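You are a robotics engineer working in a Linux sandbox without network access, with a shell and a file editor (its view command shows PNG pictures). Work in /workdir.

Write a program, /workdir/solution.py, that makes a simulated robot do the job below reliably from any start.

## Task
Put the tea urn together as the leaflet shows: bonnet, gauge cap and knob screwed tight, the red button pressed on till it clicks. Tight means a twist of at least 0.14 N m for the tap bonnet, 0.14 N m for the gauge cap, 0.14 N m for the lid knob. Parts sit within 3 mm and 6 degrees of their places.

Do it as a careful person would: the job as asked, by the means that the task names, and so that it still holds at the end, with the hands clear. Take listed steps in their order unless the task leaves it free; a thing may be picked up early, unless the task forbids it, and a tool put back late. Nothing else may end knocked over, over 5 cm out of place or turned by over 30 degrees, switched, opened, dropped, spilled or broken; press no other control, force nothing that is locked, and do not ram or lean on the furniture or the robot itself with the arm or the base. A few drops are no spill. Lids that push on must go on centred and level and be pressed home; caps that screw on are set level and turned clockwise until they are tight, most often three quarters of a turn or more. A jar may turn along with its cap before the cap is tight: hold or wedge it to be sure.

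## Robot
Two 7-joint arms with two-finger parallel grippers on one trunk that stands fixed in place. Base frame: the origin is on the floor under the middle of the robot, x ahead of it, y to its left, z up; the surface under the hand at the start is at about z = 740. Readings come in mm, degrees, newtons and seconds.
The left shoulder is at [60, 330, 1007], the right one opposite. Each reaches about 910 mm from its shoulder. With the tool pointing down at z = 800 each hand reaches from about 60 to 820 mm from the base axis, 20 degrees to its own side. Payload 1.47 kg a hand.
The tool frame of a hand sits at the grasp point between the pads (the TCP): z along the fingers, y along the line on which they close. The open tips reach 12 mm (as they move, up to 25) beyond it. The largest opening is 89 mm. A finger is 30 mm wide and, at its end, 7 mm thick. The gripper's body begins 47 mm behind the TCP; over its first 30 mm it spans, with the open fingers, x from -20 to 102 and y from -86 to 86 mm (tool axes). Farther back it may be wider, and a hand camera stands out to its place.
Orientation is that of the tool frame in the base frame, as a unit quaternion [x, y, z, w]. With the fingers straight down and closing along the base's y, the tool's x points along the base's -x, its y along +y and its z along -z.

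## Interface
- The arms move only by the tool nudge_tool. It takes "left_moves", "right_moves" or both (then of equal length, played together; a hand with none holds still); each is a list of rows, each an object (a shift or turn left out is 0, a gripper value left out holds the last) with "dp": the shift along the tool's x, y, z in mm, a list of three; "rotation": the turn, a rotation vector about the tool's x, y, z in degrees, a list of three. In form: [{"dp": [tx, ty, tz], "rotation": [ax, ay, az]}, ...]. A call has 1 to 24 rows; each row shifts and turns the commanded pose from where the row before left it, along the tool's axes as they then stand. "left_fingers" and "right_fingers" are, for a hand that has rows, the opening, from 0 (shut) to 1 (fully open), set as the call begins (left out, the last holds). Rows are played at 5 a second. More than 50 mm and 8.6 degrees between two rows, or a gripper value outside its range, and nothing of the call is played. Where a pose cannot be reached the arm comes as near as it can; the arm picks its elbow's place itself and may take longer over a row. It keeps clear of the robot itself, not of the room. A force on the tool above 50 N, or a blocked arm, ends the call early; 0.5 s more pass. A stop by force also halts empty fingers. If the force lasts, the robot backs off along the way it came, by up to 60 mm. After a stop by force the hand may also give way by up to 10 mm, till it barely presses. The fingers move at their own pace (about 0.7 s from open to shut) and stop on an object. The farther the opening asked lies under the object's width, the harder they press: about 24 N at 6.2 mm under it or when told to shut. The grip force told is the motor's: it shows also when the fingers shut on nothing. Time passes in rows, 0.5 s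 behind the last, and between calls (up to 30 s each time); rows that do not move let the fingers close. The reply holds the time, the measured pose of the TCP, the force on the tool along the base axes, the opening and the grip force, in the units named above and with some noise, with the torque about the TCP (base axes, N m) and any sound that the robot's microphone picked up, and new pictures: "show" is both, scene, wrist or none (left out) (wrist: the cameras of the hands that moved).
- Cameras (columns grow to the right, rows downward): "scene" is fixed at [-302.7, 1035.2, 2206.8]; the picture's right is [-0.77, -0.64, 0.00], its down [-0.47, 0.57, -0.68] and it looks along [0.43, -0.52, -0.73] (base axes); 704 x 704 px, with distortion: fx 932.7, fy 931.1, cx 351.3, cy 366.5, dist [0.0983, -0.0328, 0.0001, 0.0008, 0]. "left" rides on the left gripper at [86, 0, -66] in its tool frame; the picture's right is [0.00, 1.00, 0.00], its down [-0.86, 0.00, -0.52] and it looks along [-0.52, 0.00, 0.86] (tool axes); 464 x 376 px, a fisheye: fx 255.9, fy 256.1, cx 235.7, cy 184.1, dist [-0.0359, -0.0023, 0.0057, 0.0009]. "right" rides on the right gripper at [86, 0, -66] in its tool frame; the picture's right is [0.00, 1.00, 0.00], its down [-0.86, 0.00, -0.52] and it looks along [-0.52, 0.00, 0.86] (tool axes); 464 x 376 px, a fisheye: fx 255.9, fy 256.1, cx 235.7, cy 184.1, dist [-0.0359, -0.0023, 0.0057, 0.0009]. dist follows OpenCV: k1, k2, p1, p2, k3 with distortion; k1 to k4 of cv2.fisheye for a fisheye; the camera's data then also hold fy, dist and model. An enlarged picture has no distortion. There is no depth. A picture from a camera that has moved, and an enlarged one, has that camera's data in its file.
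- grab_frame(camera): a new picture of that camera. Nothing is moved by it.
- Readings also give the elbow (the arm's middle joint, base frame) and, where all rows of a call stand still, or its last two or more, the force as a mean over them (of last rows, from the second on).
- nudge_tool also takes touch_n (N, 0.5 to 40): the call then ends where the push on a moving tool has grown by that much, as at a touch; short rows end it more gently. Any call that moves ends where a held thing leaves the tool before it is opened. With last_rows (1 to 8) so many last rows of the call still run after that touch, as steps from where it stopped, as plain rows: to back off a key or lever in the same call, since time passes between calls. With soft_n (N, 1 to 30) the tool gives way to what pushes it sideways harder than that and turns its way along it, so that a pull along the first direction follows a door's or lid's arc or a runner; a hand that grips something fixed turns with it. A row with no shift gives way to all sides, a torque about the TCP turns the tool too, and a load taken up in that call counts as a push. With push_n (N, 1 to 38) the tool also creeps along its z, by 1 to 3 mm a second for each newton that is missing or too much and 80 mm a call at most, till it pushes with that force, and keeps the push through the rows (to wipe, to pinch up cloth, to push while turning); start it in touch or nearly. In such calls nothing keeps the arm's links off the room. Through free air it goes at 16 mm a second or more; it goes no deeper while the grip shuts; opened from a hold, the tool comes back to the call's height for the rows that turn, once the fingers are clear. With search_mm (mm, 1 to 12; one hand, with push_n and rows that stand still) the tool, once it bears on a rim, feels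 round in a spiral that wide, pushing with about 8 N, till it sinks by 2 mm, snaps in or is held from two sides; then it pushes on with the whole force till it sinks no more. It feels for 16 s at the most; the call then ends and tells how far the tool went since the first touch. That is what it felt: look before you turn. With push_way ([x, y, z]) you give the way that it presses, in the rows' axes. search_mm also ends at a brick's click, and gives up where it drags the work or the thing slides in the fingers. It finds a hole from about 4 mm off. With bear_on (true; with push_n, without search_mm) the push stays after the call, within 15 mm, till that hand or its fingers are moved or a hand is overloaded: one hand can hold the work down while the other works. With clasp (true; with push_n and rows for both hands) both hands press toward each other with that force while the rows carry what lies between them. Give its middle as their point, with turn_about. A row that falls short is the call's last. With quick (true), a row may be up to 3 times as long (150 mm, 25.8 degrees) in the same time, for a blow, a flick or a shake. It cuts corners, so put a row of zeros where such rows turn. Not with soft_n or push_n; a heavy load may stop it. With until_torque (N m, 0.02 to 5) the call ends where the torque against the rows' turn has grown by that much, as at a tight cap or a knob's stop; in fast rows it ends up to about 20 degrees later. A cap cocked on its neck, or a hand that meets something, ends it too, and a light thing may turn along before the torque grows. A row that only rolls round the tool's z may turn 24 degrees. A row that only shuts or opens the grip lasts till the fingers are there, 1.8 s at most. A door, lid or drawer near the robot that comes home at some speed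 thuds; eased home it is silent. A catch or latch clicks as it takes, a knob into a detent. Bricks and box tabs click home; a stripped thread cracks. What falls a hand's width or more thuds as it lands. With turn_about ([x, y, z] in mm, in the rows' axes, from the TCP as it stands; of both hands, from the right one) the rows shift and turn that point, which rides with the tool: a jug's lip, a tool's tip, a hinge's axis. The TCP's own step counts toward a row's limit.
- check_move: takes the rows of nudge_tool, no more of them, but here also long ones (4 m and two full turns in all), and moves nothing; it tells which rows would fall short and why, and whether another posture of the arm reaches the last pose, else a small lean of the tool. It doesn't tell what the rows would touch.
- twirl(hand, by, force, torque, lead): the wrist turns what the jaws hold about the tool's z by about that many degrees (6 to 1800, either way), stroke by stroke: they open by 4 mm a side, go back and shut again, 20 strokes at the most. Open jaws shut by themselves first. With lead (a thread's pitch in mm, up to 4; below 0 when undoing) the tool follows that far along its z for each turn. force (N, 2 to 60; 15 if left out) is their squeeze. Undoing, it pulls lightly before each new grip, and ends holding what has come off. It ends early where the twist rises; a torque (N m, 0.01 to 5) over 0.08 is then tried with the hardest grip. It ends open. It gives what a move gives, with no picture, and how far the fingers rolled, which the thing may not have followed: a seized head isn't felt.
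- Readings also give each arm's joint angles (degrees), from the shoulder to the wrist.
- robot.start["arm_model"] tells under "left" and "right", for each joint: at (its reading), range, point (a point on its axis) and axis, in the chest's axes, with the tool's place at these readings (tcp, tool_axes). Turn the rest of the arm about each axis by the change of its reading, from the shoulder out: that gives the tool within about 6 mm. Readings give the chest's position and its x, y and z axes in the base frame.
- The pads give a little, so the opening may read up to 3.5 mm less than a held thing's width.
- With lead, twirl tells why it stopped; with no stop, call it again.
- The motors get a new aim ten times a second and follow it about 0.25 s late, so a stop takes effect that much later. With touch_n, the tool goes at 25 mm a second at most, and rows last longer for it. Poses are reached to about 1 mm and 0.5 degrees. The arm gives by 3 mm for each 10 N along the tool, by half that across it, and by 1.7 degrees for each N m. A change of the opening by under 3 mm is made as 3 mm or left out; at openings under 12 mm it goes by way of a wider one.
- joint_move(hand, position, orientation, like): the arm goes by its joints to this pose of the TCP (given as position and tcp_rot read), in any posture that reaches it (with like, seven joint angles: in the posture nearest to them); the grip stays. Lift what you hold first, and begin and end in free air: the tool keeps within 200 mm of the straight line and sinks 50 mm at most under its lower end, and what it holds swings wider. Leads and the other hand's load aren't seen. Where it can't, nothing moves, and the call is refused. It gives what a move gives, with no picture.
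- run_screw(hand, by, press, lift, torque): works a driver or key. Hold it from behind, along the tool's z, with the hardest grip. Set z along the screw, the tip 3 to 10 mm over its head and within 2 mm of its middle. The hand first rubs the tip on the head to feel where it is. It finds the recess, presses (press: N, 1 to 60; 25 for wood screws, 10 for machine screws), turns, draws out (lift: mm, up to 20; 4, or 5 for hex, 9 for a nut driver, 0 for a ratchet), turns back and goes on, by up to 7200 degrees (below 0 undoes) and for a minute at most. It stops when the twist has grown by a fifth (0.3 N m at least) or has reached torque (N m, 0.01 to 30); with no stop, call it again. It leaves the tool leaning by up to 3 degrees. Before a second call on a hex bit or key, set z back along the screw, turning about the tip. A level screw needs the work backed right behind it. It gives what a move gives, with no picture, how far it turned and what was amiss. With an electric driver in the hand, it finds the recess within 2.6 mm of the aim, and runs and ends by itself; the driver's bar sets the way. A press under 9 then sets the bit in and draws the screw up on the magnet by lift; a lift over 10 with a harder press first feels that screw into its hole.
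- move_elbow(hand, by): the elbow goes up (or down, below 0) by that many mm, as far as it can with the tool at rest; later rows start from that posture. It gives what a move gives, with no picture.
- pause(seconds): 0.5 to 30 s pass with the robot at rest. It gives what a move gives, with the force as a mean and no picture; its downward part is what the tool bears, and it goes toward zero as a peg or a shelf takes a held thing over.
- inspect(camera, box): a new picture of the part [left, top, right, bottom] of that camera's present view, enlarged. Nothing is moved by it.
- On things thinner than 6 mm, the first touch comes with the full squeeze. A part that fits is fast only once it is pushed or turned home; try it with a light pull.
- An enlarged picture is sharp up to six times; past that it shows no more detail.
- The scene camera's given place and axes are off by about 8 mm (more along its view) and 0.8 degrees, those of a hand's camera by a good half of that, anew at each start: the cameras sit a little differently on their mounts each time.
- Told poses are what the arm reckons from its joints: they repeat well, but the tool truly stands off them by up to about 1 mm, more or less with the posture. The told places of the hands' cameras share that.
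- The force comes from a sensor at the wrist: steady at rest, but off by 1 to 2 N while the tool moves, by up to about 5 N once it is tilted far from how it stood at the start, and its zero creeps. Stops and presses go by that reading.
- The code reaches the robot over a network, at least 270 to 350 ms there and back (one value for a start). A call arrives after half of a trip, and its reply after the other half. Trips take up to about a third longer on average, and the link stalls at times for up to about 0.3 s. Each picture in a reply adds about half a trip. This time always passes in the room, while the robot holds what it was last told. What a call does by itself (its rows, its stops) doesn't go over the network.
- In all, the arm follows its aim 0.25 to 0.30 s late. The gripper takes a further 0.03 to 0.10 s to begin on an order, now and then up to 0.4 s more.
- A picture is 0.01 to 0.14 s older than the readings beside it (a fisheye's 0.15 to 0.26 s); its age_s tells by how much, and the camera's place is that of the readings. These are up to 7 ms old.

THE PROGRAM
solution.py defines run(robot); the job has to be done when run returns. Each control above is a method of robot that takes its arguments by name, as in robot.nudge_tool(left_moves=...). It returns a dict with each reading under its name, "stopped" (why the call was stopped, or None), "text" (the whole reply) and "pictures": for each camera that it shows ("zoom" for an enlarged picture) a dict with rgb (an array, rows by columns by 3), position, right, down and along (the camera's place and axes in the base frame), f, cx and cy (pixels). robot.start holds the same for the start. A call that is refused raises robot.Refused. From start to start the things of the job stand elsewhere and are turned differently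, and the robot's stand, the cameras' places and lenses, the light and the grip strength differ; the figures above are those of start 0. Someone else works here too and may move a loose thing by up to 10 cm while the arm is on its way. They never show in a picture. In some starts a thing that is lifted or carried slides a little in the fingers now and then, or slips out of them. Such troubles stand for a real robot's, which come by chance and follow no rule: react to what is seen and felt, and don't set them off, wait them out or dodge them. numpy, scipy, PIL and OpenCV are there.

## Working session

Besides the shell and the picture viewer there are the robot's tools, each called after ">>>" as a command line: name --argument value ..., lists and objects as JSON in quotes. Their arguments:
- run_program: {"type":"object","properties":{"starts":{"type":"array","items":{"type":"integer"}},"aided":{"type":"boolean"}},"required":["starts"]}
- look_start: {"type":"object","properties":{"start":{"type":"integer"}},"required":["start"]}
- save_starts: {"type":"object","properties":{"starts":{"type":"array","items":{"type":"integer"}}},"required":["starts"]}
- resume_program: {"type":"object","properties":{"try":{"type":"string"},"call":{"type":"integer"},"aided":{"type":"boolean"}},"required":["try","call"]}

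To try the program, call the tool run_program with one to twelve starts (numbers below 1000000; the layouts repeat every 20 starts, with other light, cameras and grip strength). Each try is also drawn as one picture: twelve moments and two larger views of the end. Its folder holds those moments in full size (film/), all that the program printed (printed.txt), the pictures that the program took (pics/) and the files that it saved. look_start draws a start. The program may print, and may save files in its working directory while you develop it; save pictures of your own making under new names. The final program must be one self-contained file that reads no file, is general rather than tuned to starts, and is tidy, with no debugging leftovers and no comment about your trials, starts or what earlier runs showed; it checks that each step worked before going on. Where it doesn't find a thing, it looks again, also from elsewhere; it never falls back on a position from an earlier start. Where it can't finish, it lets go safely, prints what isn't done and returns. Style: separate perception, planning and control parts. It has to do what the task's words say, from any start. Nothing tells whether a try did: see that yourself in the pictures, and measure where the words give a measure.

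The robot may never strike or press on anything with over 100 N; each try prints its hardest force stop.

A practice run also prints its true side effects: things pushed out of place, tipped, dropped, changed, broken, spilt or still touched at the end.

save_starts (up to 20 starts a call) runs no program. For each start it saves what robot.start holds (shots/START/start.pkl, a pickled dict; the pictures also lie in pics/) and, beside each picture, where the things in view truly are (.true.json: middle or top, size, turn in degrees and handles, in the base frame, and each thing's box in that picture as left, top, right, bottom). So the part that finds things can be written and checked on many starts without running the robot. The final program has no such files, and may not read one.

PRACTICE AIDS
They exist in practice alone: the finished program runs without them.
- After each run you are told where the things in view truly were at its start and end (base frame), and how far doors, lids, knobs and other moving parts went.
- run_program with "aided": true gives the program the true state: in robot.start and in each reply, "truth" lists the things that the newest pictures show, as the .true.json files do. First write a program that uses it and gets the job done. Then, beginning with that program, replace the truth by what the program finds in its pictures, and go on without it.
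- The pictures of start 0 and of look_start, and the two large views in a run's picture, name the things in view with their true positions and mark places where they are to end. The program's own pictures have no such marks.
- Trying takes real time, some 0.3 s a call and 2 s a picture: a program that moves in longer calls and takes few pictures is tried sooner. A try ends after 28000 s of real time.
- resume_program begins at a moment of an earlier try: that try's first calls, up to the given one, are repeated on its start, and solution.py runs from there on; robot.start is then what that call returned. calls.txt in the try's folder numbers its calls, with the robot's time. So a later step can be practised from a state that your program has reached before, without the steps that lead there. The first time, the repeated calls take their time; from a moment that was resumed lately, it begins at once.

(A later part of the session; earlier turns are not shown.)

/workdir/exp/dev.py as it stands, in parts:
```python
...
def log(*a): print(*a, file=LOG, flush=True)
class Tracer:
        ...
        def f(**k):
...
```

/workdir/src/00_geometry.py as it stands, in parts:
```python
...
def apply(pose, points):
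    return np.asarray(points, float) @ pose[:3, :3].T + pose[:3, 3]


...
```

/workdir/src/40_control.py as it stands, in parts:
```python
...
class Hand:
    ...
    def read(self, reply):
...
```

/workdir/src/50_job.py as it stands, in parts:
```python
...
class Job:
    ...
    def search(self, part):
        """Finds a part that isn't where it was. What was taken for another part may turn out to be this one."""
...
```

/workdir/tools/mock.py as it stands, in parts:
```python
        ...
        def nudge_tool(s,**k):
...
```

```bash
cd /workdir && cat > tools/t_screw.py <<'E'
import re,sys,glob
for d in sorted(glob.glob('/workdir/runs/%s*'%sys.argv[1])):
    L=open(d+'/log.txt').read().split('\n'); part=None; out=None; last=None
    for l in L:
        if l.startswith('=== state'): 
            if out: print(out)
            out=None; part=' '.join(l.split()[3:-2])
        m=re.search(r"^#(\d+) \d+s \w+ (\w) .*?p \[([^\]]*)\] yaw (\S+) f \[([^\]]*)\]",l)
        if m: last=[float(x) for x in m[3].split()]; side=m[2]; f=[float(x) for x in m[5].split()]
        if l.strip().startswith('window'):
            base=last; out='%s %s %s %s:'%(d[-2:],part[-6:],side,l.split()[1:])
        if out and l.strip().startswith('regrip'):
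            s=float(l.split('sunk')[1].split()[0]); out+=' %.1f(%+.1f)'%(s,last[2]-(base[2]-s))
        if out and l.strip().startswith('stroke'): tw=l.split('tw')[1].split()[:2]; turned=l.split()[3]; out+=' F%.0f'%f[2]
        if out and l.strip().startswith('step'): out+=' s%s'%l.split('tw')[1].split()[0][1:4]
    if out: print(out)
E
python3 tools/t_screw.py 025 | cut -c1-330 | tr -d "'"
```

```text
52 bonnet r [40, -45]: F4 0.3(+0.4) F4 0.8(+0.6) F3 1.0(+1.7) F4 1.4(+2.3) F3 1.7(-0.8) F4 2.1(-0.2) F3 2.6(-0.3) F2 3.0(+0.5) F3 3.4(+1.2) F3 4.0(+1.9) F3 4.4(+2.9) F10 4.9(+0.2) F1 s.18 s.20 s.22
52 ge cap r [165, -160]: F2 0.9(-0.3) F3 2.6(-0.1) F3 4.5(-0.3) F1 s.20 s.23
52 d knob r [155, -165]: F4 0.5(-0.1) F6 1.4(-0.7) F5 2.5(-1.9) F7 3.3(+0.2)
53 bonnet l [50, -40]: F5 0.1(-0.3) F4 0.8(-0.7) F5 1.3(-1.1) F4 1.6(-1.8) F3 1.8(+0.9) F4 2.4(-0.1) F4 3.1(-0.7) F5 3.5(-1.1) F3 4.3(-0.1) F4 4.8(-0.7) F4 5.1(-0.6) F4 5.5(-1.6) F1 s.14 s.08 s.16 s.20 s.26
53 ge cap r [160, -160]: F2 0.9(+0.2) F4 2.5(+0.4) F4 4.3(+0.4) F1 s.18 s.10 s.24
53 d knob r [170, -150]: F5 0.4(-0.5) F5 1.3(-1.5) F5 2.0(+0.3) F8 3.0(-0.6) F1 s.10 s.19 s.23
54 bonnet l [45, -35]: F3 0.3(+0.2) F3 0.8(+0.6) F3 1.2(+1.3) F2 1.7(+2.0) F2 2.2(-1.4) F2 2.6(-0.4) F2 3.0(-0.1) F2 3.4(+0.4) F2 3.7(+0.6) F4 4.2(+0.8) F3 4.6(+1.4) F3 5.1(+1.8) F2 5.6(+0.4) F2 s.17 s.15 s.22
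54 ge cap r [165, -160]: F-1 0.8(+1.9) F4 2.6(+0.8) F2 4.5(+0.7) F2 s.18 s.19 s.20 s.44
54 d knob l [20, -80]: F3 0.3(-0.1) F4 0.5(+1.0) F4 s.08 s.08 s.11 1.2(+1.9) F4 1.8(+1.1) F4 2.3(+1.6) F4 2.9(+0.0) F4 3.4(+0.3) F1 4.3(+1.8) F6 4.7(+0.7) F5 s.09 s.07 s.09 5.0(+0.5) F6 5.0(+0.8) F7 5.0(+0.5) F5 5.0(+0.0) F5 s.07 s.08 s.12 5.0(-0.5) F1 s.17 s.21
55 bonnet r [40, -50]: F3 0.2(+0.3) F4 0.5(+0.9) F4 0.9(+2.0) F4 1.5(+1.2) F2 2.3(+1.7) F4 2.9(+2.7) F6 3.4(+0.4) F4 3.7(+1.3) F4 4.3(+1.8) F4 4.7(+0.9) F3 5.3(+1.5) F4 5.9(+1.7) F0 s.22
56 bonnet r [45, -45]: F4 0.3(-0.3) F4 0.3(-0.8) F6 1.0(-0.9) F5 1.9(-0.3) F4 2.4(+0.0) F5 2.9(+0.3) F5 3.3(-0.6) F3 3.8(-0.6) F4 4.5(-1.2) F5 5.1(+0.2) F5 5.6(-0.7) F5 6.0(-1.1) F0 s.01 s.02 s.02 s.02 F0 s.21
56 ge cap r [170, -150]: F3 1.1(-0.1) F3 3.0(+0.0) F4 4.5(+0.0) F0 s.21
56 d knob r [160, -160]: F4 0.4(+0.1) F6 1.3(-1.0) F5 2.2(-1.7) F8 3.3(-0.1) F1 s.17 s.20 s.22
57 bonnet l [45, -45]: F3 0.2(+0.3) F2 0.8(+0.2) F0 1.2(+1.6) F3 1.8(+0.6) F2 2.5(+0.8) F2 3.3(+1.6) F2 3.7(+1.9) F3 4.1(-1.2) F2 4.3(-0.6) F2 4.8(+0.5) F4 5.2(+0.4) F3 5.8(+0.8) F1 s.16 s.19 s.20 s.19 s.19 s.26
57 ge cap r [170, -150]: F3 0.7(+0.1) F2 2.7(+0.2) F1 4.6(+0.2) F-1 s.19 s.24
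57 d knob r [160, -160]: F2 0.5(+0.0) F3 1.3(-1.3) F3 2.2(-1.8) F5 2.9(-1.9) F3 s.10 s.22
58 bonnet r [50, -45]: F2 0.3(+0.1) F2 0.8(+1.1) F2 1.2(+1.8) F3 1.6(+2.0) F4 2.1(+0.8) F2 2.6(+1.2) F3 3.2(+1.9) F3 3.7(+2.0) F-1 s.03 s.03 s.02 s.00 F10 4.3(+0.7) F2 4.9(+1.1) F3 5.4(+1.9) F-1 s.17 s.21 s.23
58 ge cap l [165, -165]: F1 1.0(+0.3) F2 3.0(+0.6) F-0 4.6(+1.8) F2 s.22
58 d knob r [165, -155]: F3 0.5(+0.3) F4 1.5(-1.0) F3 2.6(-1.2) F7 3.5(+0.3) F-0 s.16 s.25
59 bonnet l [45, -45]: F3 0.3(+0.2) F2 0.9(+0.6) F0 1.4(+1.5) F1 2.0(+2.1) F4 2.7(-0.1) F-0 3.3(+0.7) F2 3.9(+1.6) F2 4.5(+0.0) F-0 5.4(+0.8) F3 6.0(+1.4) F2 6.0(-1.4) F-0 6.0(-1.0) F1 s.21
59 ge cap r [170, -150]: F-0 0.7(+0.5) F3 2.3(-0.1) F2 4.1(-0.3) F0 s.18 s.24
59 d knob r [165, -165]: F3 0.3(+1.5) F3 1.3(+3.5) F12 2.4(+1.5) F13 3.6(+0.6) F1 s.16 s.26
60 bonnet r [40, -50]: F4 0.1(+0.2) F4 0.5(+1.1) F2 0.9(+1.9) F6 1.4(+0.7) F3 2.2(+1.2) F3 2.7(+1.6) F4 3.2(-0.4) F4 3.4(+0.7) F3 3.9(+1.4) F3 4.2(+1.9) F3 4.7(+2.6) F7 5.4(+1.0) F1 s.18 s.23
60 ge cap r [170, -150]: F3 1.1(+1.3) F4 2.9(+1.0) F3 4.8(+0.6) F1 s.21
60 d knob r [160, -165]: F4 0.4(-0.2) F4 1.6(-0.6) F5 2.6(-1.6) F7 4.1(+0.6) F1 s.20 s.25
61 bonnet r [30, -50]: F2 0.3(+0.7) F2 0.8(+1.1) F2 1.2(+1.5) F1 1.4(+0.7) F3 1.9(+1.4) F3 2.3(+1.7) F2 2.9(+2.0) F4 3.2(+1.0) F3 3.7(+1.8) F2 4.3(+1.6) F2 4.8(+0.6) F2 5.3(+1.0) F3 5.8(+0.9) F-0 s.20 s.21 s.39
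61 ge cap r [160, -165]: F2 1.1(-0.2) F3 2.7(+0.0) F4 4.3(-0.7) F1 s.20 s.23
61 d knob r [165, -155]: F4 0.4(+0.0) F4 1.4(-0.7) F4 2.2(-0.7) F9 3.2(-0.4) F0 s.11 s.21 s.24
62 bonnet r [40, -45]: F3 0.3(-0.3) F4 0.5(-0.3) F3 1.1(-1.2) F3 1.5(+0.1) F3 1.9(+0.2) F4 2.7(-0.6) F5 3.2(-0.8) F5 3.6(+0.6) F3 4.2(+0.1) F4 5.1(-0.8) F4 5.6(-1.5) F0 6.0(-0.2) F4 s.16 s.18 s.20 6.0(-0.3) F0 s.53
62 ge cap r [170, -150]: F2 0.9(-0.1) F3 2.7(+0.4) F3 4.9(-0.3) F0 s.18 s.17 s.10 s.10 s.04 F1 s.19 s.18 s.16 s.40
62 d knob r [160, -165]: F3 0.5(-0.2) F3 1.8(-0.9) F3 2.8(+0.2) F6 4.1(+0.1) F0 s.10 s.23
63 bonnet r [25, -50]: F3 0.3(+0.2) F3 0.4(+1.0) F4 0.8(+1.7) F4 1.1(+1.9) F-0 s.02 s.03 s.00 s.02 F7 1.8(+0.8) F2 2.0(+1.3) F3 2.5(+1.8) F4 3.0(+2.3) F7 3.7(+0.7) F4 4.2(+0.7) F4 4.7(+1.1) F4 5.2(+1.8) F4 5.6(+0.2) F3 6.0(+0.7) F0 s.16 s.12 s.21
63 ge cap r [155, -165]: F2 0.9(+0.1) F3 2.7(+0.0) F3 4.4(+0.4) F0 s.15 s.17 s.09 s.19 s.20 s.22
63 d knob r [170, -160]: F2 0.5(+0.2) F2 1.4(+1.3) F2 2.0(-1.1) F4 2.9(+0.9) F1 s.19 s.26
```

```bash
cd /workdir && cp solution.py /tmp/solution_fallback.py && cp solution.py exp/fallback025.py && cp -r src src_old9 && cat > solution.py <<'E'
import numpy as np
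from scipy.spatial.transform import Rotation
def run(robot):
    r = robot.start
    def st(r): return np.array(r['right_position']), Rotation.from_quat(r['right_tcp_rot'])
    for key, v in (('dp', [0, 0, .04]), ('dp', [0, 0, -.14]), ('dp', [0.26, 0, 0]), ('rotation', [0, 0, .04]), ('rotation', [0, 0, .14]), ('rotation', [0, 0, -.264]), ('rotation', [0, 0.024, 0])):
        p0, R0 = st(r)
        for _ in range(5):
            r = robot.nudge_tool(right_moves=[{key: v}] * 24)
        p1, R1 = st(r)
        print(key, v, 'asked', np.round(np.array(v) * 120, 1), 'got', np.round(R0.inv().apply(p1 - p0), 1), np.round(np.degrees((R0.inv() * R1).as_rotvec()), 1))
E
```

```text
(no output)
```

>>> run_program --starts '[0]'

```text
start 0: the program ran to its end; ended at 201 s after 35 calls; force stops 0; side effects: none; picture: runs/026_start0/film.png
truly, at the start (base frame, mm): drip pan middle [683.0, 403.0, 750.0], turned 112.0 degrees; drip grid middle [343.0, 351.0, 753.0], turned -9.0 degrees; tap plunger middle [479.0, 464.0, 763.0], turned -73.0 degrees; tap spring middle [573.0, -245.0, 746.0], turned 177.0 degrees; gauge tube middle [694.0, -327.0, 822.0], turned -84.0 degrees; pump stem middle [431.0, 355.0, 801.0], turned -149.0 degrees; leaf basket middle [645.0, 268.0, 762.0], turned 28.0 degrees; white filter disc middle [344.0, 230.0, 756.0], turned 2.0 degrees; water spreader middle [485.0, 243.0, 748.0], turned -90.0 degrees; sealing ring middle [425.0, -421.0, 745.0], turned -96.0 degrees; urn lid middle [413.0, -193.0, 759.0], turned -15.0 degrees; tap bonnet middle [302.0, -5.0, 748.0], turned 59.0 degrees; red tap button middle [712.0, 115.0, 747.0], turned 52.0 degrees; gauge cap middle [747.0, -434.0, 754.0], turned -143.0 degrees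; lid knob middle [603.0, -192.0, 751.0], turned -129.0 degrees; tea urn middle [510.0, 32.0, 868.0], turned -90.0 degrees
truly, at the end (base frame, mm): drip pan middle [683.0, 403.0, 750.0], turned 112.0 degrees; drip grid middle [343.0, 351.0, 753.0], turned -9.0 degrees; tap plunger middle [479.0, 464.0, 763.0], turned -73.0 degrees; tap spring middle [573.0, -245.0, 746.0], turned 177.0 degrees; gauge tube middle [694.0, -327.0, 822.0], turned -84.0 degrees; pump stem middle [431.0, 355.0, 801.0], turned -149.0 degrees; leaf basket middle [645.0, 268.0, 762.0], turned 28.0 degrees; white filter disc middle [344.0, 230.0, 756.0], turned 2.0 degrees; water spreader middle [485.0, 243.0, 748.0], turned -90.0 degrees; sealing ring middle [425.0, -421.0, 745.0], turned -96.0 degrees; urn lid middle [413.0, -193.0, 759.0], turned -15.0 degrees; tap bonnet middle [302.0, -5.0, 748.0], turned 59.0 degrees; red tap button middle [712.0, 115.0, 747.0], turned 52.0 degrees; gauge cap middle [747.0, -434.0, 754.0], turned -143.0 degrees; lid knob middle [603.0, -192.0, 751.0], turned -129.0 degrees; tea urn middle [510.0, 32.0, 868.0], turned -90.0 degrees
dp [0, 0, 0.04] asked [0.  0.  4.8] got [-0.  -0.2  0.1] [0. 0. 0.]
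dp [0, 0, -0.14] asked [  0.    0.  -16.8] got [  0.2  -0.1 -11.7] [0. 0. 0.]
dp [0.26, 0, 0] asked [31.2  0.   0. ] got [35.9 -0.2 -0.1] [0. 0. 0.]
rotation [0, 0, 0.04] asked [0.  0.  4.8] got [0.  0.  0.1] [0. 0. 5.]
rotation [0, 0, 0.14] asked [ 0.   0.  16.8] got [ 0.3  0.5 -0.3] [ 0.   0.  16.5]
rotation [0, 0, -0.264] asked [  0.    0.  -31.7] got [-0.7 -0.2 -0.1] [  0.1   0.  -31.1]
rotation [0, 0.024, 0] asked [0.  2.9 0. ] got [-0.1  0.3 -0. ] [-0.3  2.5 -0. ]
```

```bash
cd /workdir && cp exp/fallback025.py solution.py; n=$(grep -n "state.*gauge tube" runs/025_start55/log.txt | head -1 | cut -d: -f1); tail -n +$n runs/025_start55/log.txt | cut -c1-200 | tr -s ' ' | sed -e "s/STOP in row \([0-9]*\).*/STOP \1/" -e "s/{'touch_n': \(...\)}/t\1/" | head -42
```

```text
=== state 315 gauge tube cpu 34
plan gauge tube right pitch 12 -> 12 yaw -180 -> 80 risk 2 cost 11 tilt 0 final
#316 586s nudge r 3 p [ 421.1 50.7 1061.5] yaw -9.8 f [-0.1 0.4 0. ] m [-0.07 -0.02 0. ] gap 31.0 0.1 
#317 590s joint r 0 p [ 610.9 -281.1 1062.3] yaw 179.9 f [ 0.2 -0.5 0.1] m [ 0.08 0.03 -0.01] gap 31.0 0.1 
#318 591s nudge r 3 p [ 610.6 -280.8 953.5] yaw -179.9 f [ 0.1 -0.6 0.7] m [ 0.1 -0.01 -0.01] gap 31.0 0.0 
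#319 grab_frame right 
 fit 38 at [ 609.4 -281.23 745. ] d [-0.6 0.27 0. ] [0. 0. 0.] sup 0.74
#320 595s nudge r 10 t4.0 p [ 609.7 -281. 912.6] yaw -180.0 f [-0.2 -0.7 0.2] m [ 0.1 -0.03 -0.01] gap 31.0 0.0 
#321 596s nudge r 1 {'right_fingers': 0.0} p [ 609.7 -281. 913. ] yaw -179.9 f [ 0.1 -0.5 0.2] m [0.1 0. 0. ] gap 11.9 28.1 
 gap 11.9 28.1 [ 0.1 -0.5 0.2]
#322 597s nudge r 3 p [ 609.6 -280.9 952.6] yaw -180.0 f [ 0.3 -0.7 -0.3] m [ 0.11 0.05 -0.01] gap 11.9 27.6 
 carrying ['60', '275', '275']
#323 599s nudge r 1 p [ 609.6 -281.1 968.1] yaw -180.0 f [ 0.1 -0.7 0.2] m [ 0.1 0.01 -0.01] gap 11.9 27.7 
#324 601s joint r 0 p [ 614. -190.9 967.6] yaw 140.3 f [ 0.3 -0.5 -0.3] m [0.08 0.04 0. ] gap 11.9 27.5 
#325 603s joint r 0 p [ 572.1 -76.7 1183.5] yaw 88.9 f [-0.4 0. -0.6] m [ 0.01 -0.05 0. ] gap 11.9 27.4 
#326 604s joint r 0 p [ 560.3 -59.8 1183.1] yaw 80.1 f [-0.6 0. -0.2] m [ 0. -0.08 -0.01] gap 11.9 27.5 
#327 605s nudge r 1 p [ 560.6 -59.6 1181.7] yaw 80.3 f [-0.4 0.4 -0.2] m [-0.05 -0.06 -0.01] gap 11.9 28.2 
 carried [ 2.89 -0.07 -3.9 0.1 1.22 -0.02 -0.75]
#328 606s nudge r 1 p [ 560.6 -59.7 1181.6] yaw 80.3 f [-0.5 0.2 -0.2] m [-0.03 -0.06 -0.01] gap 11.9 27.7 
#329 inspect right 
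 fit 39 at [ 561.36 -59.36 1013.73] d [ 0.78 -0.06 0.13] [-0.22 0.28 -0. ] sup 0.78
 fit 40 at [ 561.06 -60.04 1015.4 ] d [0.05 0.12 1.8 ] [-0. -0.28 -0. ] sup 0.83
 fit 41 at [ 561.17 -60.11 1015.53] d [-0.05 -0.12 0.13] [-0.08 -0.05 0. ] sup 0.83
 inhand gauge tube 0.78 0.83 [0. 0. 1.93] [-0.08 -0.33 -0. ]
 askew [ 0.52 -0.09 0. ] slid 1.0
 fit 42 at [560.88 50.09 740. ] d [ 0.48 -0.1 0. ] [0. 0. 0.] sup 0.97
 fit 43 at [561.63 50.23 740. ] d [0.99 0.09 0. ] [0. 0. 0.] sup 1.00
 held [ 561.58 -58.72 1091.23] tilt 0.6
#330 609s nudge r 1 p [ 560.8 -61.9 1175.4] yaw 80.3 f [-0.5 0.1 -0.1] m [-0.01 -0.05 -0.01] gap 11.9 27.7 
#331 615s nudge r 24 t3.5 p [ 560.4 -62.1 1096.4] yaw 80.3 f [-0.7 0.4 0. ] m [ 0.03 -0.07 -0.01] gap 11.9 27.9 
#332 619s nudge r 16 t3.5 p [ 559.6 -61.8 1042.3] yaw 80.3 f [ 0. 3.2 -1.1] m [ 0.1 -0.12 -0.01] gap 11.9 27.9 STOP 16
#333 620s nudge r 4 t3.5 p [ 559.5 -61.7 1037.4] yaw 80.4 f [-1.1 4.4 1.1] m [ 0.06 -0.06 -0.01] gap 11.9 27.5 
 gate 256.0 (0, 0) False [561.05 -58.6 129.56] [-1.1 4.4 1.1]
#334 623s nudge r 10 t3.5 p [ 559.8 -61.6 1035.8] yaw 80.5 f [-0.7 3.5 -0.1] m [ 0.13 -0.06 -0.01] gap 11.9 27.2 STOP 7
#335 624s nudge r 9 t3.5 p [ 559.6 -61.7 1035.8] yaw 80.6 f [-0.5 3. 0.5] m [ 0.06 -0.02 0. ] gap 11.9 28.1 STOP 5
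 gate 125.0 (0, 0) True [561.47 -58.41 127.97] [-0.5 3. 0.5]
#336 626s nudge r 1 p [ 559.5 -61.6 1036.2] yaw 80.3 f [ 0. 4.8 -1.7] m [ 0.12 -0.09 -0.01] gap 11.9 27.8 
#337 628s nudge r 10 t3.5 p [ 559.8 -61.3 1035.8] yaw 80.4 f [-0.6 3.6 -0.1] m [ 0.05 -0.08 -0.01] gap 11.9 28.0 STOP 5
#338 629s nudge r 9 t3.5 p [ 559.8 -61.3 1035.8] yaw 80.4 f [-0.5 2.9 0.2] m [ 0.13 -0.06 -0.01] gap 11.9 28.2 STOP 5
 gate 125.0 (-1, 0) True [560.97 -59.88 127.94] [-0.5 2.9 0.2]
#339 630s nudge r 1 p [ 559.4 -61.6 1036.6] yaw 80.4 f [-0.4 4.3 -1.4] m [ 0.17 -0.14 -0.01] gap 11.9 28.1 
#340 632s nudge r 10 t3.5 p [ 559.3 -62.1 1035.9] yaw 80.5 f [-0.5 3.7 0.5] m [ 0.1 -0.11 -0.02] gap 11.9 28.0 STOP 4
```

```bash
cd /workdir && n=$(grep -n "state.*gauge tube" runs/025_start55/log.txt | head -1 | cut -d: -f1); tail -n +$n runs/025_start55/log.txt | cut -c1-200 | tr -s ' ' | grep -E "TROUBLE|^plan|gate|found|search|set down|gap [0-9.]* [0-9.]* \[|=== |heard" | head -70; echo; n=$(grep -n "state.*gauge tube" runs/025_start62/log.txt | head -1 | cut -d: -f1); tail -n +$n runs/025_start62/log.txt | cut -c1-200 | tr -s ' ' | grep -E "TROUBLE|^plan|gate|found|search|set down|gap [0-9.]* [0-9.]* \[|=== |heard|inhand|askew" | head -48
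```

```text
=== state 315 gauge tube cpu 34
plan gauge tube right pitch 12 -> 12 yaw -180 -> 80 risk 2 cost 11 tilt 0 final
 gap 11.9 28.1 [ 0.1 -0.5 0.2]
 gate 256.0 (0, 0) False [561.05 -58.6 129.56] [-1.1 4.4 1.1]
 gate 125.0 (0, 0) True [561.47 -58.41 127.97] [-0.5 3. 0.5]
 gate 125.0 (-1, 0) True [560.97 -59.88 127.94] [-0.5 2.9 0.2]
 gate 125.0 (1, 0) True [561.53 -58.38 128.08] [-0.6 3.5 0.6]
 gate 125.0 (-0.5, -0.9) True [561.66 -59.9 128.06] [-0.3 3.1 0.6]
 gate 125.0 (0.5, 0.9) True [560.58 -59. 127.86] [-1.1 3. 0.5]
 gate 125.0 (-0.5, 0.9) True [560.57 -59.25 127.85] [-0.9 3. 0.4]
 gate 125.0 (0.5, -0.9) True [561.6 -58.87 127.88] [-0.3 3.2 1. ]
 gate 125.0 (-2, 0) True [560.82 -61.63 127.93] [-0.6 2.9 0.5]
 gate 125.0 (2, 0) True [561.2 -58.38 127.9 ] [-0.6 3.5 1.2]
 gate 125.0 (1.5, 0.9) True [560.18 -59.03 127.86] [-0.8 2.9 0.7]
 gate 125.0 (-1.5, -0.9) True [561.93 -62.06 127.95] [-1.1 2.7 0.7]
 gate 125.0 (1.5, -0.9) True [562.29 -59.19 127.9 ] [-0.6 3.1 0.7]
 gate 125.0 (-1.5, 0.9) True [559.66 -62.62 127.93] [-0.7 2.4 0.1]
 gate 125.0 (0, 1.8) True [558.61 -61.02 127.84] [-0.3 2.9 0.2]
 gate 125.0 (0, -1.8) True [562.21 -61.54 127.86] [-0.7 1.4 0.2]
TROUBLE gauge tube the gauge tube meets something 128 mm above the table
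 gate 35.0 (0, 0) True [ 609.91 -280.54 34.94] [ 0.3 -0.3 0.7]
 gate 35.0 (-1, 0) True [ 609.81 -280.84 34.74] [ 0.6 -0.7 0.1]
 gate 35.0 (1, 0) True [ 608.11 -280.34 35.04] [ 0.3 -0.6 0.6]
 gate 35.0 (-0.5, -0.9) True [ 609.81 -280.24 34.84] [ 0.5 -0.9 0.4]
 gate 35.0 (0.5, 0.9) True [ 608.24 -282.24 34.73] [ 0.4 -0.8 0.4]
 gate 35.0 (-0.5, 0.9) True [ 609.44 -281.94 34.73] [ 0.6 -0.7 0.2]
 gate 35.0 (0.5, -0.9) True [ 607.81 -279.84 35.04] [ 0.5 -0.5 0.6]
 gate 35.0 (-2, 0) True [ 612.64 -280.64 34.53] [ 0.7 -0.7 0.4]
 gate 35.0 (2, 0) True [ 607.71 -280.54 34.94] [ 0.4 -0.4 0.6]
 gate 35.0 (1.5, 0.9) True [ 608.41 -281.24 34.94] [ 0.6 -0.7 0.7]
 gate 35.0 (-1.5, -0.9) True [ 611.04 -279.84 34.63] [ 0.7 -0.3 0.8]
 gate 35.0 (1.5, -0.9) True [ 608.24 -279.24 34.43] [ 0.6 -0.6 0.7]
 gate 35.0 (-1.5, 0.9) True [ 610.74 -281.54 34.43] [ 0.6 -0.6 0.4]
 gate 35.0 (0, 1.8) True [ 608.64 -282.24 34.23] [ 0.5 -0.4 0.5]
 gate 35.0 (0, -1.8) True [ 608.21 -278.94 33.84] [ 0.2 -0.8 0.6]
 set down [300.59 -99.46 738.64] stopped in row 2 (right hand): the force on the tool changed by as much as was asked; the commanded pose now lies on the row's line, as far along as the tool got [-0
plan gauge tube right pitch 12 -> 12 yaw -135 -> 80 risk 2 cost 11 tilt 0 final
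TROUBLE gauge tube the gauge tube is not where it was seen
=== state 494 surveyed cpu 44
search gauge tube [array([ 610. , -281.5, 740. ])] [array([304. , -99.25, 740. ])] []
 found gauge tube [ 234.11 -104.05 745.77] tilt 90 low -0.1 sup 0.98
plan gauge tube left pitch 55 -> 35 yaw -176 -> -90 risk 21 cost 42 tilt 90 final
#514 joint_move REFUSED it found no way there; nothing moved
TROUBLE gauge tube the fingers didn't get down beside the gauge tube
=== state 570 surveyed cpu 179
search gauge tube [array([ 610. , -281.5, 740. ])] [array([ 304.75, -100.75, 740. ]), array([ 913., -694., 740.]), array([ 512.5 , -759.25, 740. ])] []
 found gauge tube [ 235.26 -104.13 746.32] tilt 90 low 0.4 sup 0.96
plan gauge tube left pitch 45 -> 45 yaw -176 -> 30 risk 19 cost 40 tilt 90 final
TROUBLE gauge tube the fingers didn't get down beside the gauge tube
=== state 637 surveyed cpu 294
search gauge tube [array([ 610. , -281.5, 740. ])] [array([ 304.75, -100.75, 740. ])] []
 found gauge tube [ 236.43 -103.98 745.98] tilt 90 low 0.2 sup 0.98
plan gauge tube left pitch 55 -> 35 yaw -176 -> -90 risk 16 cost 37 tilt 90 final
#656 joint_move REFUSED it found no way there; nothing moved
 TEXT ['heard: thud']
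TROUBLE gauge tube the fingers didn't get down beside the gauge tube
=== state 709 surveyed cpu 404
search gauge tube [array([ 610., -283., 740.])] [array([ 679.75, -743.5 , 740. ]), array([ 509.5, -758.5, 740. ]), array([ 667., -739., 740.])] []
 found gauge tube [ 691.57 -768.08 765.42] tilt 103 low 1.9 sup 0.62
 found gauge tube [ 622.83 -248.35 838.1 ] tilt 14 low 21.7 sup 0.54
 found gauge tube [ 538.59 -742.39 766.36] tilt 93 low 17.0 sup 0.63
 found gauge tube [ 681.77 -762.28 772.64] tilt 111 low -0.9 sup 0.65
plan gauge tube right pitch 20 -> 20 yaw 115 -> -155 risk 29 cost 35 tilt 111 ('to', array([ 594.67, -170.7 , 801.76]), 111)
TROUBLE gauge tube the fingers didn't get down beside the gauge tube
=== state 861 surveyed cpu 665
search gauge tube [array([ 610. , -281.5, 740. ])] [] []
 found gauge tube [ 623.92 -259.46 839.66] tilt 20 low 24.8 sup 0.55
=== state 921 surveyed cpu 815
search gauge tube [array([ 610. , -281.5, 740. ])] [array([ 474.9 , -726.62, 740. ]), array([ 614.5, -757. , 740. ]), array([ 530.3 , -667.93, 740. ]), array([ 688. , -757.75, 740. ]), array(
 self.search(part)

=== state 407 gauge tube cpu 50
plan gauge tube right pitch 12 -> 12 yaw -180 -> 80 risk 2 cost 11 tilt 0 final
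 gap 12.0 27.9 [0.2 0. 0. ]
TROUBLE gauge tube it slipped out of the fingers
=== state 460 surveyed cpu 54
search gauge tube [array([ 596.5, -317.5, 740. ])] [array([ 893.5 , -604.75, 740. ])] []
 found gauge tube [ 969.43 -665.25 766.67] tilt 107 low -1.7 sup 0.85
TROUBLE gauge tube no hand can take the gauge tube where it is
=== state 519 surveyed cpu 105
search gauge tube [array([ 596.5, -317.5, 740. ])] [array([ 935.5, -694. , 740. ])] []
 found gauge tube [ 596.84 -315.73 822. ] tilt 0 low 4.5 sup 0.96
plan gauge tube right pitch 0 -> 0 yaw 180 -> -160 risk 2 cost 13 tilt 0 final
 gap 11.6 27.9 [0.4 0. 0.3]
 inhand gauge tube 0.80 0.79 [-7.52 0.44 -1.27] [ 0.05 3.4 -0. ]
 askew [-0.13 0.35 0. ] slid 1.3
 gate 256.0 (0, 0) False [559.66 -59.59 128.77] [-1.7 -2.6 1.4]
 gate 125.0 (0, 0) True [558.73 -59.26 127.28] [ 0.4 -0.4 0.4]
 gate 125.0 (-1, 0) True [559.51 -59.09 126.67] [-0.1 -0.7 -0.3]
 gate 125.0 (1, 0) True [557.52 -59.28 127.21] [ 0.1 -0.1 -0.1]
 gate 125.0 (-0.5, -0.9) True [558.98 -57.86 127.19] [ 0. -0.2 0.5]
 gate 125.0 (0.5, 0.9) True [558.69 -59.48 127.08] [-0.1 -0.4 0.5]
 gate 125.0 (-0.5, 0.9) True [559.04 -59.17 127.28] [-0.1 -0.6 0.1]
 gate 125.0 (0.5, -0.9) True [558.43 -58.23 127.1 ] [ 0. -0.6 0.2]
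 gate 125.0 (-2, 0) True [561.22 -58.42 126.17] [-0.6 -0.4 -0.3]
 gate 125.0 (2, 0) True [557.24 -59.35 127.13] [ 0.3 -0.7 0.5]
 gate 125.0 (1.5, 0.9) True [557.92 -60.25 127.22] [0.1 0.1 0.1]
 gate 125.0 (-1.5, -0.9) True [559.94 -57.86 127.18] [-0.2 -0.3 0.3]
 gate 125.0 (1.5, -0.9) True [557.18 -57.96 127.34] [ 0.3 -0.5 0.3]
 gate 125.0 (-1.5, 0.9) True [562.84 -59.58 126.38] [ 0.1 -0.7 -0.1]
 gate 125.0 (0, 1.8) True [561.8 -61.45 127.2 ] [-0.2 -0.5 0.3]
 gate 125.0 (0, -1.8) True [560.36 -56.85 127.18] [0.3 0.1 0.3]
TROUBLE gauge tube the gauge tube meets something 126 mm above the table
 gate 35.0 (0, 0) True [ 599.44 -315.67 6.17] [ 0.7 -0.9 0.3]
 set down [ 599.44 -315.67 746.17] stopped in row 4 (right hand): the force on the tool changed by as much as was asked; the commanded pose now lies on the row's line, as far along as the tool got 
plan gauge tube right pitch 0 -> 0 yaw 180 -> -160 risk 2 cost 13 tilt 0 final
 gap 11.6 27.4 [-0.2 -0.2 0.4]
 inhand gauge tube 0.84 0.84 [ 0.71 -0.12 1.85] [-0.11 -0.62 -0. ]
 askew [-0.08 0.21 0. ] slid 1.3
 gate 256.0 (0, 0) False [560.57 -58.09 127.71] [ 0.1 -0.2 0.3]
 gate 125.0 (0, 0) False [559.18 -58.67 119.32] [0.4 0.2 0.3]
=== state 630 gauge cap cpu 143
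plan gauge cap right pitch 0 -> 0 yaw -165 -> -160 risk 4 cost 6 tilt 0 final
 gap 30.0 27.9 [0.1 0.2 1.9]
 inhand gauge cap 0.88 0.87 [ 0.38 -0.38 0.18] [-0.1 0.17 0. ]
 askew [ 0.11 -0.3 0. ] slid 0.5
 gate 256.4 (0, 0) True [559.51 -60.06 253.8 ] [0.2 0.3 1. ]
=== state 684 pump stem cpu 146
plan pump stem left pitch 0 -> 0 yaw -135 -> 160 risk 3 cost 5 tilt 0 final
```

```bash
cd /workdir && sed -n 1,215p src/20_perception.py
```

```text
# ======================================================================================
# Perception: fitting the models' edges to pictures
# ======================================================================================

def edge_field(image, floor):
    """The direction of the edge at each pixel, its angle doubled; about 1 long where the edge is clear."""
    dx, dy = (cv2.Sobel(image, cv2.CV_32F, *order, scale=1 / 8) for order in ((1, 0), (0, 1)))
    xx, yy, xy = ((a * b).sum(axis=2) for a, b in ((dx, dx), (dy, dy), (dx, dy)))
    return np.dstack([yy - xx, -2 * xy]) / (xx + yy + floor ** 2)[..., None]


def doubled(directions):
    """Directions in a plane, in the form in which an edge field holds them."""
    x, y = unit(directions).T
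    return np.stack([x * x - y * y, 2 * x * y], axis=1)


class View:
    """One picture with its camera."""

    def __init__(self, picture, place, mount, blockers=()):
        self.rgb = picture["rgb"]
        self.fisheye = picture.get("model") == "fisheye"
        self.focal = np.array([picture["f"], picture.get("fy", picture["f"])])
        self.centre = np.array([picture["cx"], picture["cy"]])
        self.bend = picture.get("dist")
        self.told = shift(*place)
        self.told[:3, :3] = Rotation.from_matrix(np.stack([picture[k] for k in ("right", "down", "along")], 1)).as_matrix()
        self.pose = self.told @ mount
        self.blockers = list(blockers)
        self.grain = 1.0 if self.fisheye else 1.6
        self.image = cv2.GaussianBlur(np.sqrt(self.rgb.astype(np.float32) * 255), (0, 0), 0.75 * self.grain)
        steps = np.linalg.norm(self.image[:, 1:] - self.image[:, :-1], axis=2)
        self.noise = max(float(np.percentile(steps, 35)), 0.3)
        self.blurs = {}

    def blurred_edges(self, blur):
        if blur not in self.blurs:
            self.blurs[blur] = cv2.GaussianBlur(edge_field(self.image, 3 * self.noise), (0, 0), blur)
        return self.blurs[blur]

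    def pixels(self, points):
        """Where points given in the camera's frame show."""
        if self.fisheye:
            off = np.hypot(points[..., 0], points[..., 1]) + 1e-9
            angle = np.arctan2(off, points[..., 2])
            flat = points[..., :2] * (angle * np.polyval([*self.bend[::-1], 1], angle ** 2) / off)[..., None]
        else:
            flat = points[..., :2] / np.maximum(points[..., 2:], 1.0)
        return flat * self.focal + self.centre

    def project(self, points):
        return self.pixels(apply(inverse(self.pose), points))

    def inside(self, pixels, margin=3):
        height, width = self.rgb.shape[:2]
        within = (pixels > margin).all(-1) & (pixels < (width - 1 - margin, height - 1 - margin)).all(-1)
        return within & (np.linalg.norm(pixels - self.centre, axis=-1) < 250) if self.fisheye else within

    def tint(self):
        """Each pixel's brightness, redness and blueness, counted from those of the blue table."""
        red, green, blue = cv2.split(np.log(cv2.GaussianBlur(self.rgb.astype(np.float32), (0, 0), 1.0) + 4))
        tint = np.dstack([green, red - green, blue - green])
        return tint - np.median(tint[abs(blue - red - np.percentile(blue - red, 88)) < 0.08], axis=0)

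    def clear(self):
        """One for the pixels in which no blocker shows, else zero."""
        mask = np.ones(self.rgb.shape[:2], np.float32)
        for shape, pose in self.blockers:
            for solid in shape.solids:
                points = apply(inverse(self.pose) @ pose, solid.skin(15))
                points = points[unit(points)[:, 2] > 0.3]
                if len(points):
                    cv2.fillConvexPoly(mask, cv2.convexHull(self.pixels(points).astype(np.int32)), 0)
        return cv2.erode(mask, np.ones((5, 5), np.uint8))

    def edge_points(self, shape, pose):
        """The shape's edge points, in its own frame, that this view should show."""
        eye = apply(inverse(pose), place_of(self.pose))
        rows = shape.outline(eye)
        rows = rows[self.inside(self.project(apply(pose, rows[:, :3])))]
        for blocker, where in [(shape, pose), *self.blockers]:
            back = inverse(where)
            rows = rows[~blocker.hides(apply(back @ pose, rows[:, :3]), apply(back, place_of(self.pose)))]
        return rows

    def nearest_edges(self, pixels, normals, reach):
        """How far along each normal the best edge lies, and how far it stands out of the noise."""
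        offsets = np.arange(-reach - 1, reach + 1.01, 0.5) * self.grain
        spots = (pixels[:, None] + normals[:, None] * offsets[:, None]).astype(np.float32)
        along = np.stack([-normals[:, 1], normals[:, 0]], 1)[:, None].astype(np.float32) * self.grain
        profile = sum(cv2.remap(self.image, spots + k * along, None, cv2.INTER_CUBIC, borderMode=cv2.BORDER_REPLICATE)
                      for k in (-1, 0, 1)) / 3
        slope = np.linalg.norm(profile[:, 2:] - profile[:, :-2], axis=2) / self.grain
        before, here, after, offsets = slope[:, :-2], slope[:, 1:-1], slope[:, 2:], offsets[2:-2]
        merit = here * (here >= after) * (here > before) * np.exp(-0.5 * (offsets / (0.6 * reach * self.grain)) ** 2)
        best = np.arange(len(pixels)), merit.argmax(axis=1)
        fine = 0.25 * (before[best] - after[best]) / np.minimum(before[best] - 2 * here[best] + after[best], -1e-6)
        found = merit[best] > 0
        return (offsets[best[1]] / self.grain + fine) * found, here[best] * found / self.noise


@dataclass
class Fit:
    values: np.ndarray
    support: float   # the share of the edge points that lie on an edge in the picture
    count: int = 0

    @property
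    def merit(self):
        return self.count * (self.support - 0.5)


def fit_edges(sightings, model, spread, values, reaches):
    """Finds the values for which the shapes' edges lie on the edges in the pictures.

    Sightings are pairs of view and shape. model(values) sets the views' poses, if it has a say in
    them, and gives each shape's pose. The values are expected within their spread around zero.
    """
    def project(trial, ahead=0.0):
        return [view.project(apply(pose, rows[:, :3] + ahead * rows[:, 3:])) / view.grain
                for (view, _), pose, rows in zip(sightings, model(trial), edges)]

    for reach in reaches:
        edges = [view.edge_points(shape, pose) for (view, shape), pose in zip(sightings, model(values))]
        if sum(map(len, edges)) < 12:
            return Fit(values, 0.0)
        pixels = project(values)
        normals = [unit(ahead - here)[:, ::-1] * (1, -1) for here, ahead in zip(pixels, project(values, 0.1))]
        found = [view.nearest_edges(here * view.grain, normal, reach)
                 for (view, _), here, normal in zip(sightings, pixels, normals) if len(here)]
        offsets, strengths = (np.concatenate(column) for column in zip(*found))
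        pixels, normals = np.vstack(pixels), np.vstack(normals)
        slopes = np.stack([((np.vstack(project(values + step)) - pixels) * normals).sum(1) / 0.01
                           for step in 0.01 * np.eye(len(values))], axis=1)
        trust = np.clip(strengths / 3 - 0.6, 0, 1)
        step = np.zeros(len(values))
        for _ in range(6):
            misses = offsets - slopes @ step
            weights = trust / (1 + (misses / (0.25 * reach)) ** 2) ** 2
            normal_matrix = slopes.T @ (slopes * weights[:, None]) + np.diag(spread ** -2)
            step = np.linalg.solve(normal_matrix, slopes.T @ (weights * offsets) - values / spread ** 2)
        values = values + step
    model(values)
    return Fit(values, float(np.mean(trust * (abs(misses) < 0.6 * reach))), len(trust))


def sweep(view, shape, model, spread, grid, blur):
    """For each row of the grid, in spreads, how well the shape's edges run along edges in the picture."""
    pose = model(0 * spread)
    rows = view.edge_points(shape, pose)
    if len(rows) < 12:
        return np.zeros(len(grid))
    pixels = view.project(apply(pose, rows[:, :3]))
    ways = doubled(view.project(apply(pose, rows[:, :3] + 0.1 * rows[:, 3:])) - pixels)
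    slopes = np.stack([view.project(apply(model(values), rows[:, :3])) - pixels for values in np.diag(spread)])
    spots = (pixels + np.tensordot(grid, slopes, 1)).astype(np.float32)
    return (cv2.remap(view.blurred_edges(blur), spots, None, cv2.INTER_LINEAR) * ways).sum(axis=2).mean(axis=1)


def scan(view, shape, model, spread):
    """Of a grid of values, the ones at which most of the shape's edges run along edges in the picture."""
    points = view.edge_points(shape, model(0 * spread))[:, :3]
    if len(points) < 12:
        return 0 * spread
    pixels = view.project(apply(model(0 * spread), points))
    spans = np.array([norm(view.project(apply(model(values), points)) - pixels) for values in np.diag(spread)])
    spans, step = spans / math.sqrt(len(points)), 1.5 * view.grain
    while np.prod(2 * (3 * spans // step) + 1) > 9000:
        step *= 1.1
    grid = np.array(list(itertools.product(*(np.arange(-(3 * span // step), 3 * span // step + 1) * step / span for span in spans))))
    scores = sweep(view, shape, model, spread, grid, step / 2)
    return grid[np.argmax(scores / max(scores.max(), 1e-3) - 0.02 * (grid ** 2).sum(axis=1))] * spread


def refine(views, shape, pose, spread, pivot=(0, 0, 0)):
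    """Fits a shape's pose and tells the share of its edges that show.

    The spread tells how far it may shift along its own axes and turn about them, at the pivot.
    """
    free = np.flatnonzero(spread)
    spread = np.array(spread, float)[free]

    def moved(values):
        return pose @ about(pivot, nudge(np.eye(6)[free].T @ values))

    fit = fit_edges([(view, shape) for view in views], lambda values: [moved(values)] * len(views), spread,
                    scan(views[0], shape, moved, spread), (6, 4, 3, 2, 1.5))
    return moved(fit.values), fit.support


# Brightness, redness and blueness of surfaces, counted from the table's.
PALETTE = {"table": (0, 0, 0), "grey": (0.1, 0.2, -0.18), "black": (-0.6, 0.18, -0.15),
           "red": (-0.5, 1.1, -0.2), "blue": (-0.3, -0.3, 0.3), "green": (0, 0, -0.9)}


def likeness(tint, colour):
    """How sure it is that a tint is of this colour rather than of another one."""
    odds = {name: np.exp(-np.linalg.norm((tint - values) * (0.4, 1, 1), axis=-1) / 0.05) for name, values in PALETTE.items()}
    return odds[colour] / sum(odds.values())


class Chart:
    """Several views, laid onto level planes over a patch of the table."""

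    def __init__(self, views, low, high, step):
        self.views, self.step = views, step
        self.x, self.y = (np.arange(low[i], high[i], 4 * step)[:, None] + step * np.arange(4) for i in range(2))
        self.nodes = np.meshgrid(self.x.mean(axis=1), self.y.mean(axis=1))
        self.x, self.y = self.x.ravel(), self.y.ravel()
        self.clears, self.tints = [view.clear() for view in views], [view.tint() for view in views]
        self.planes = {}
```

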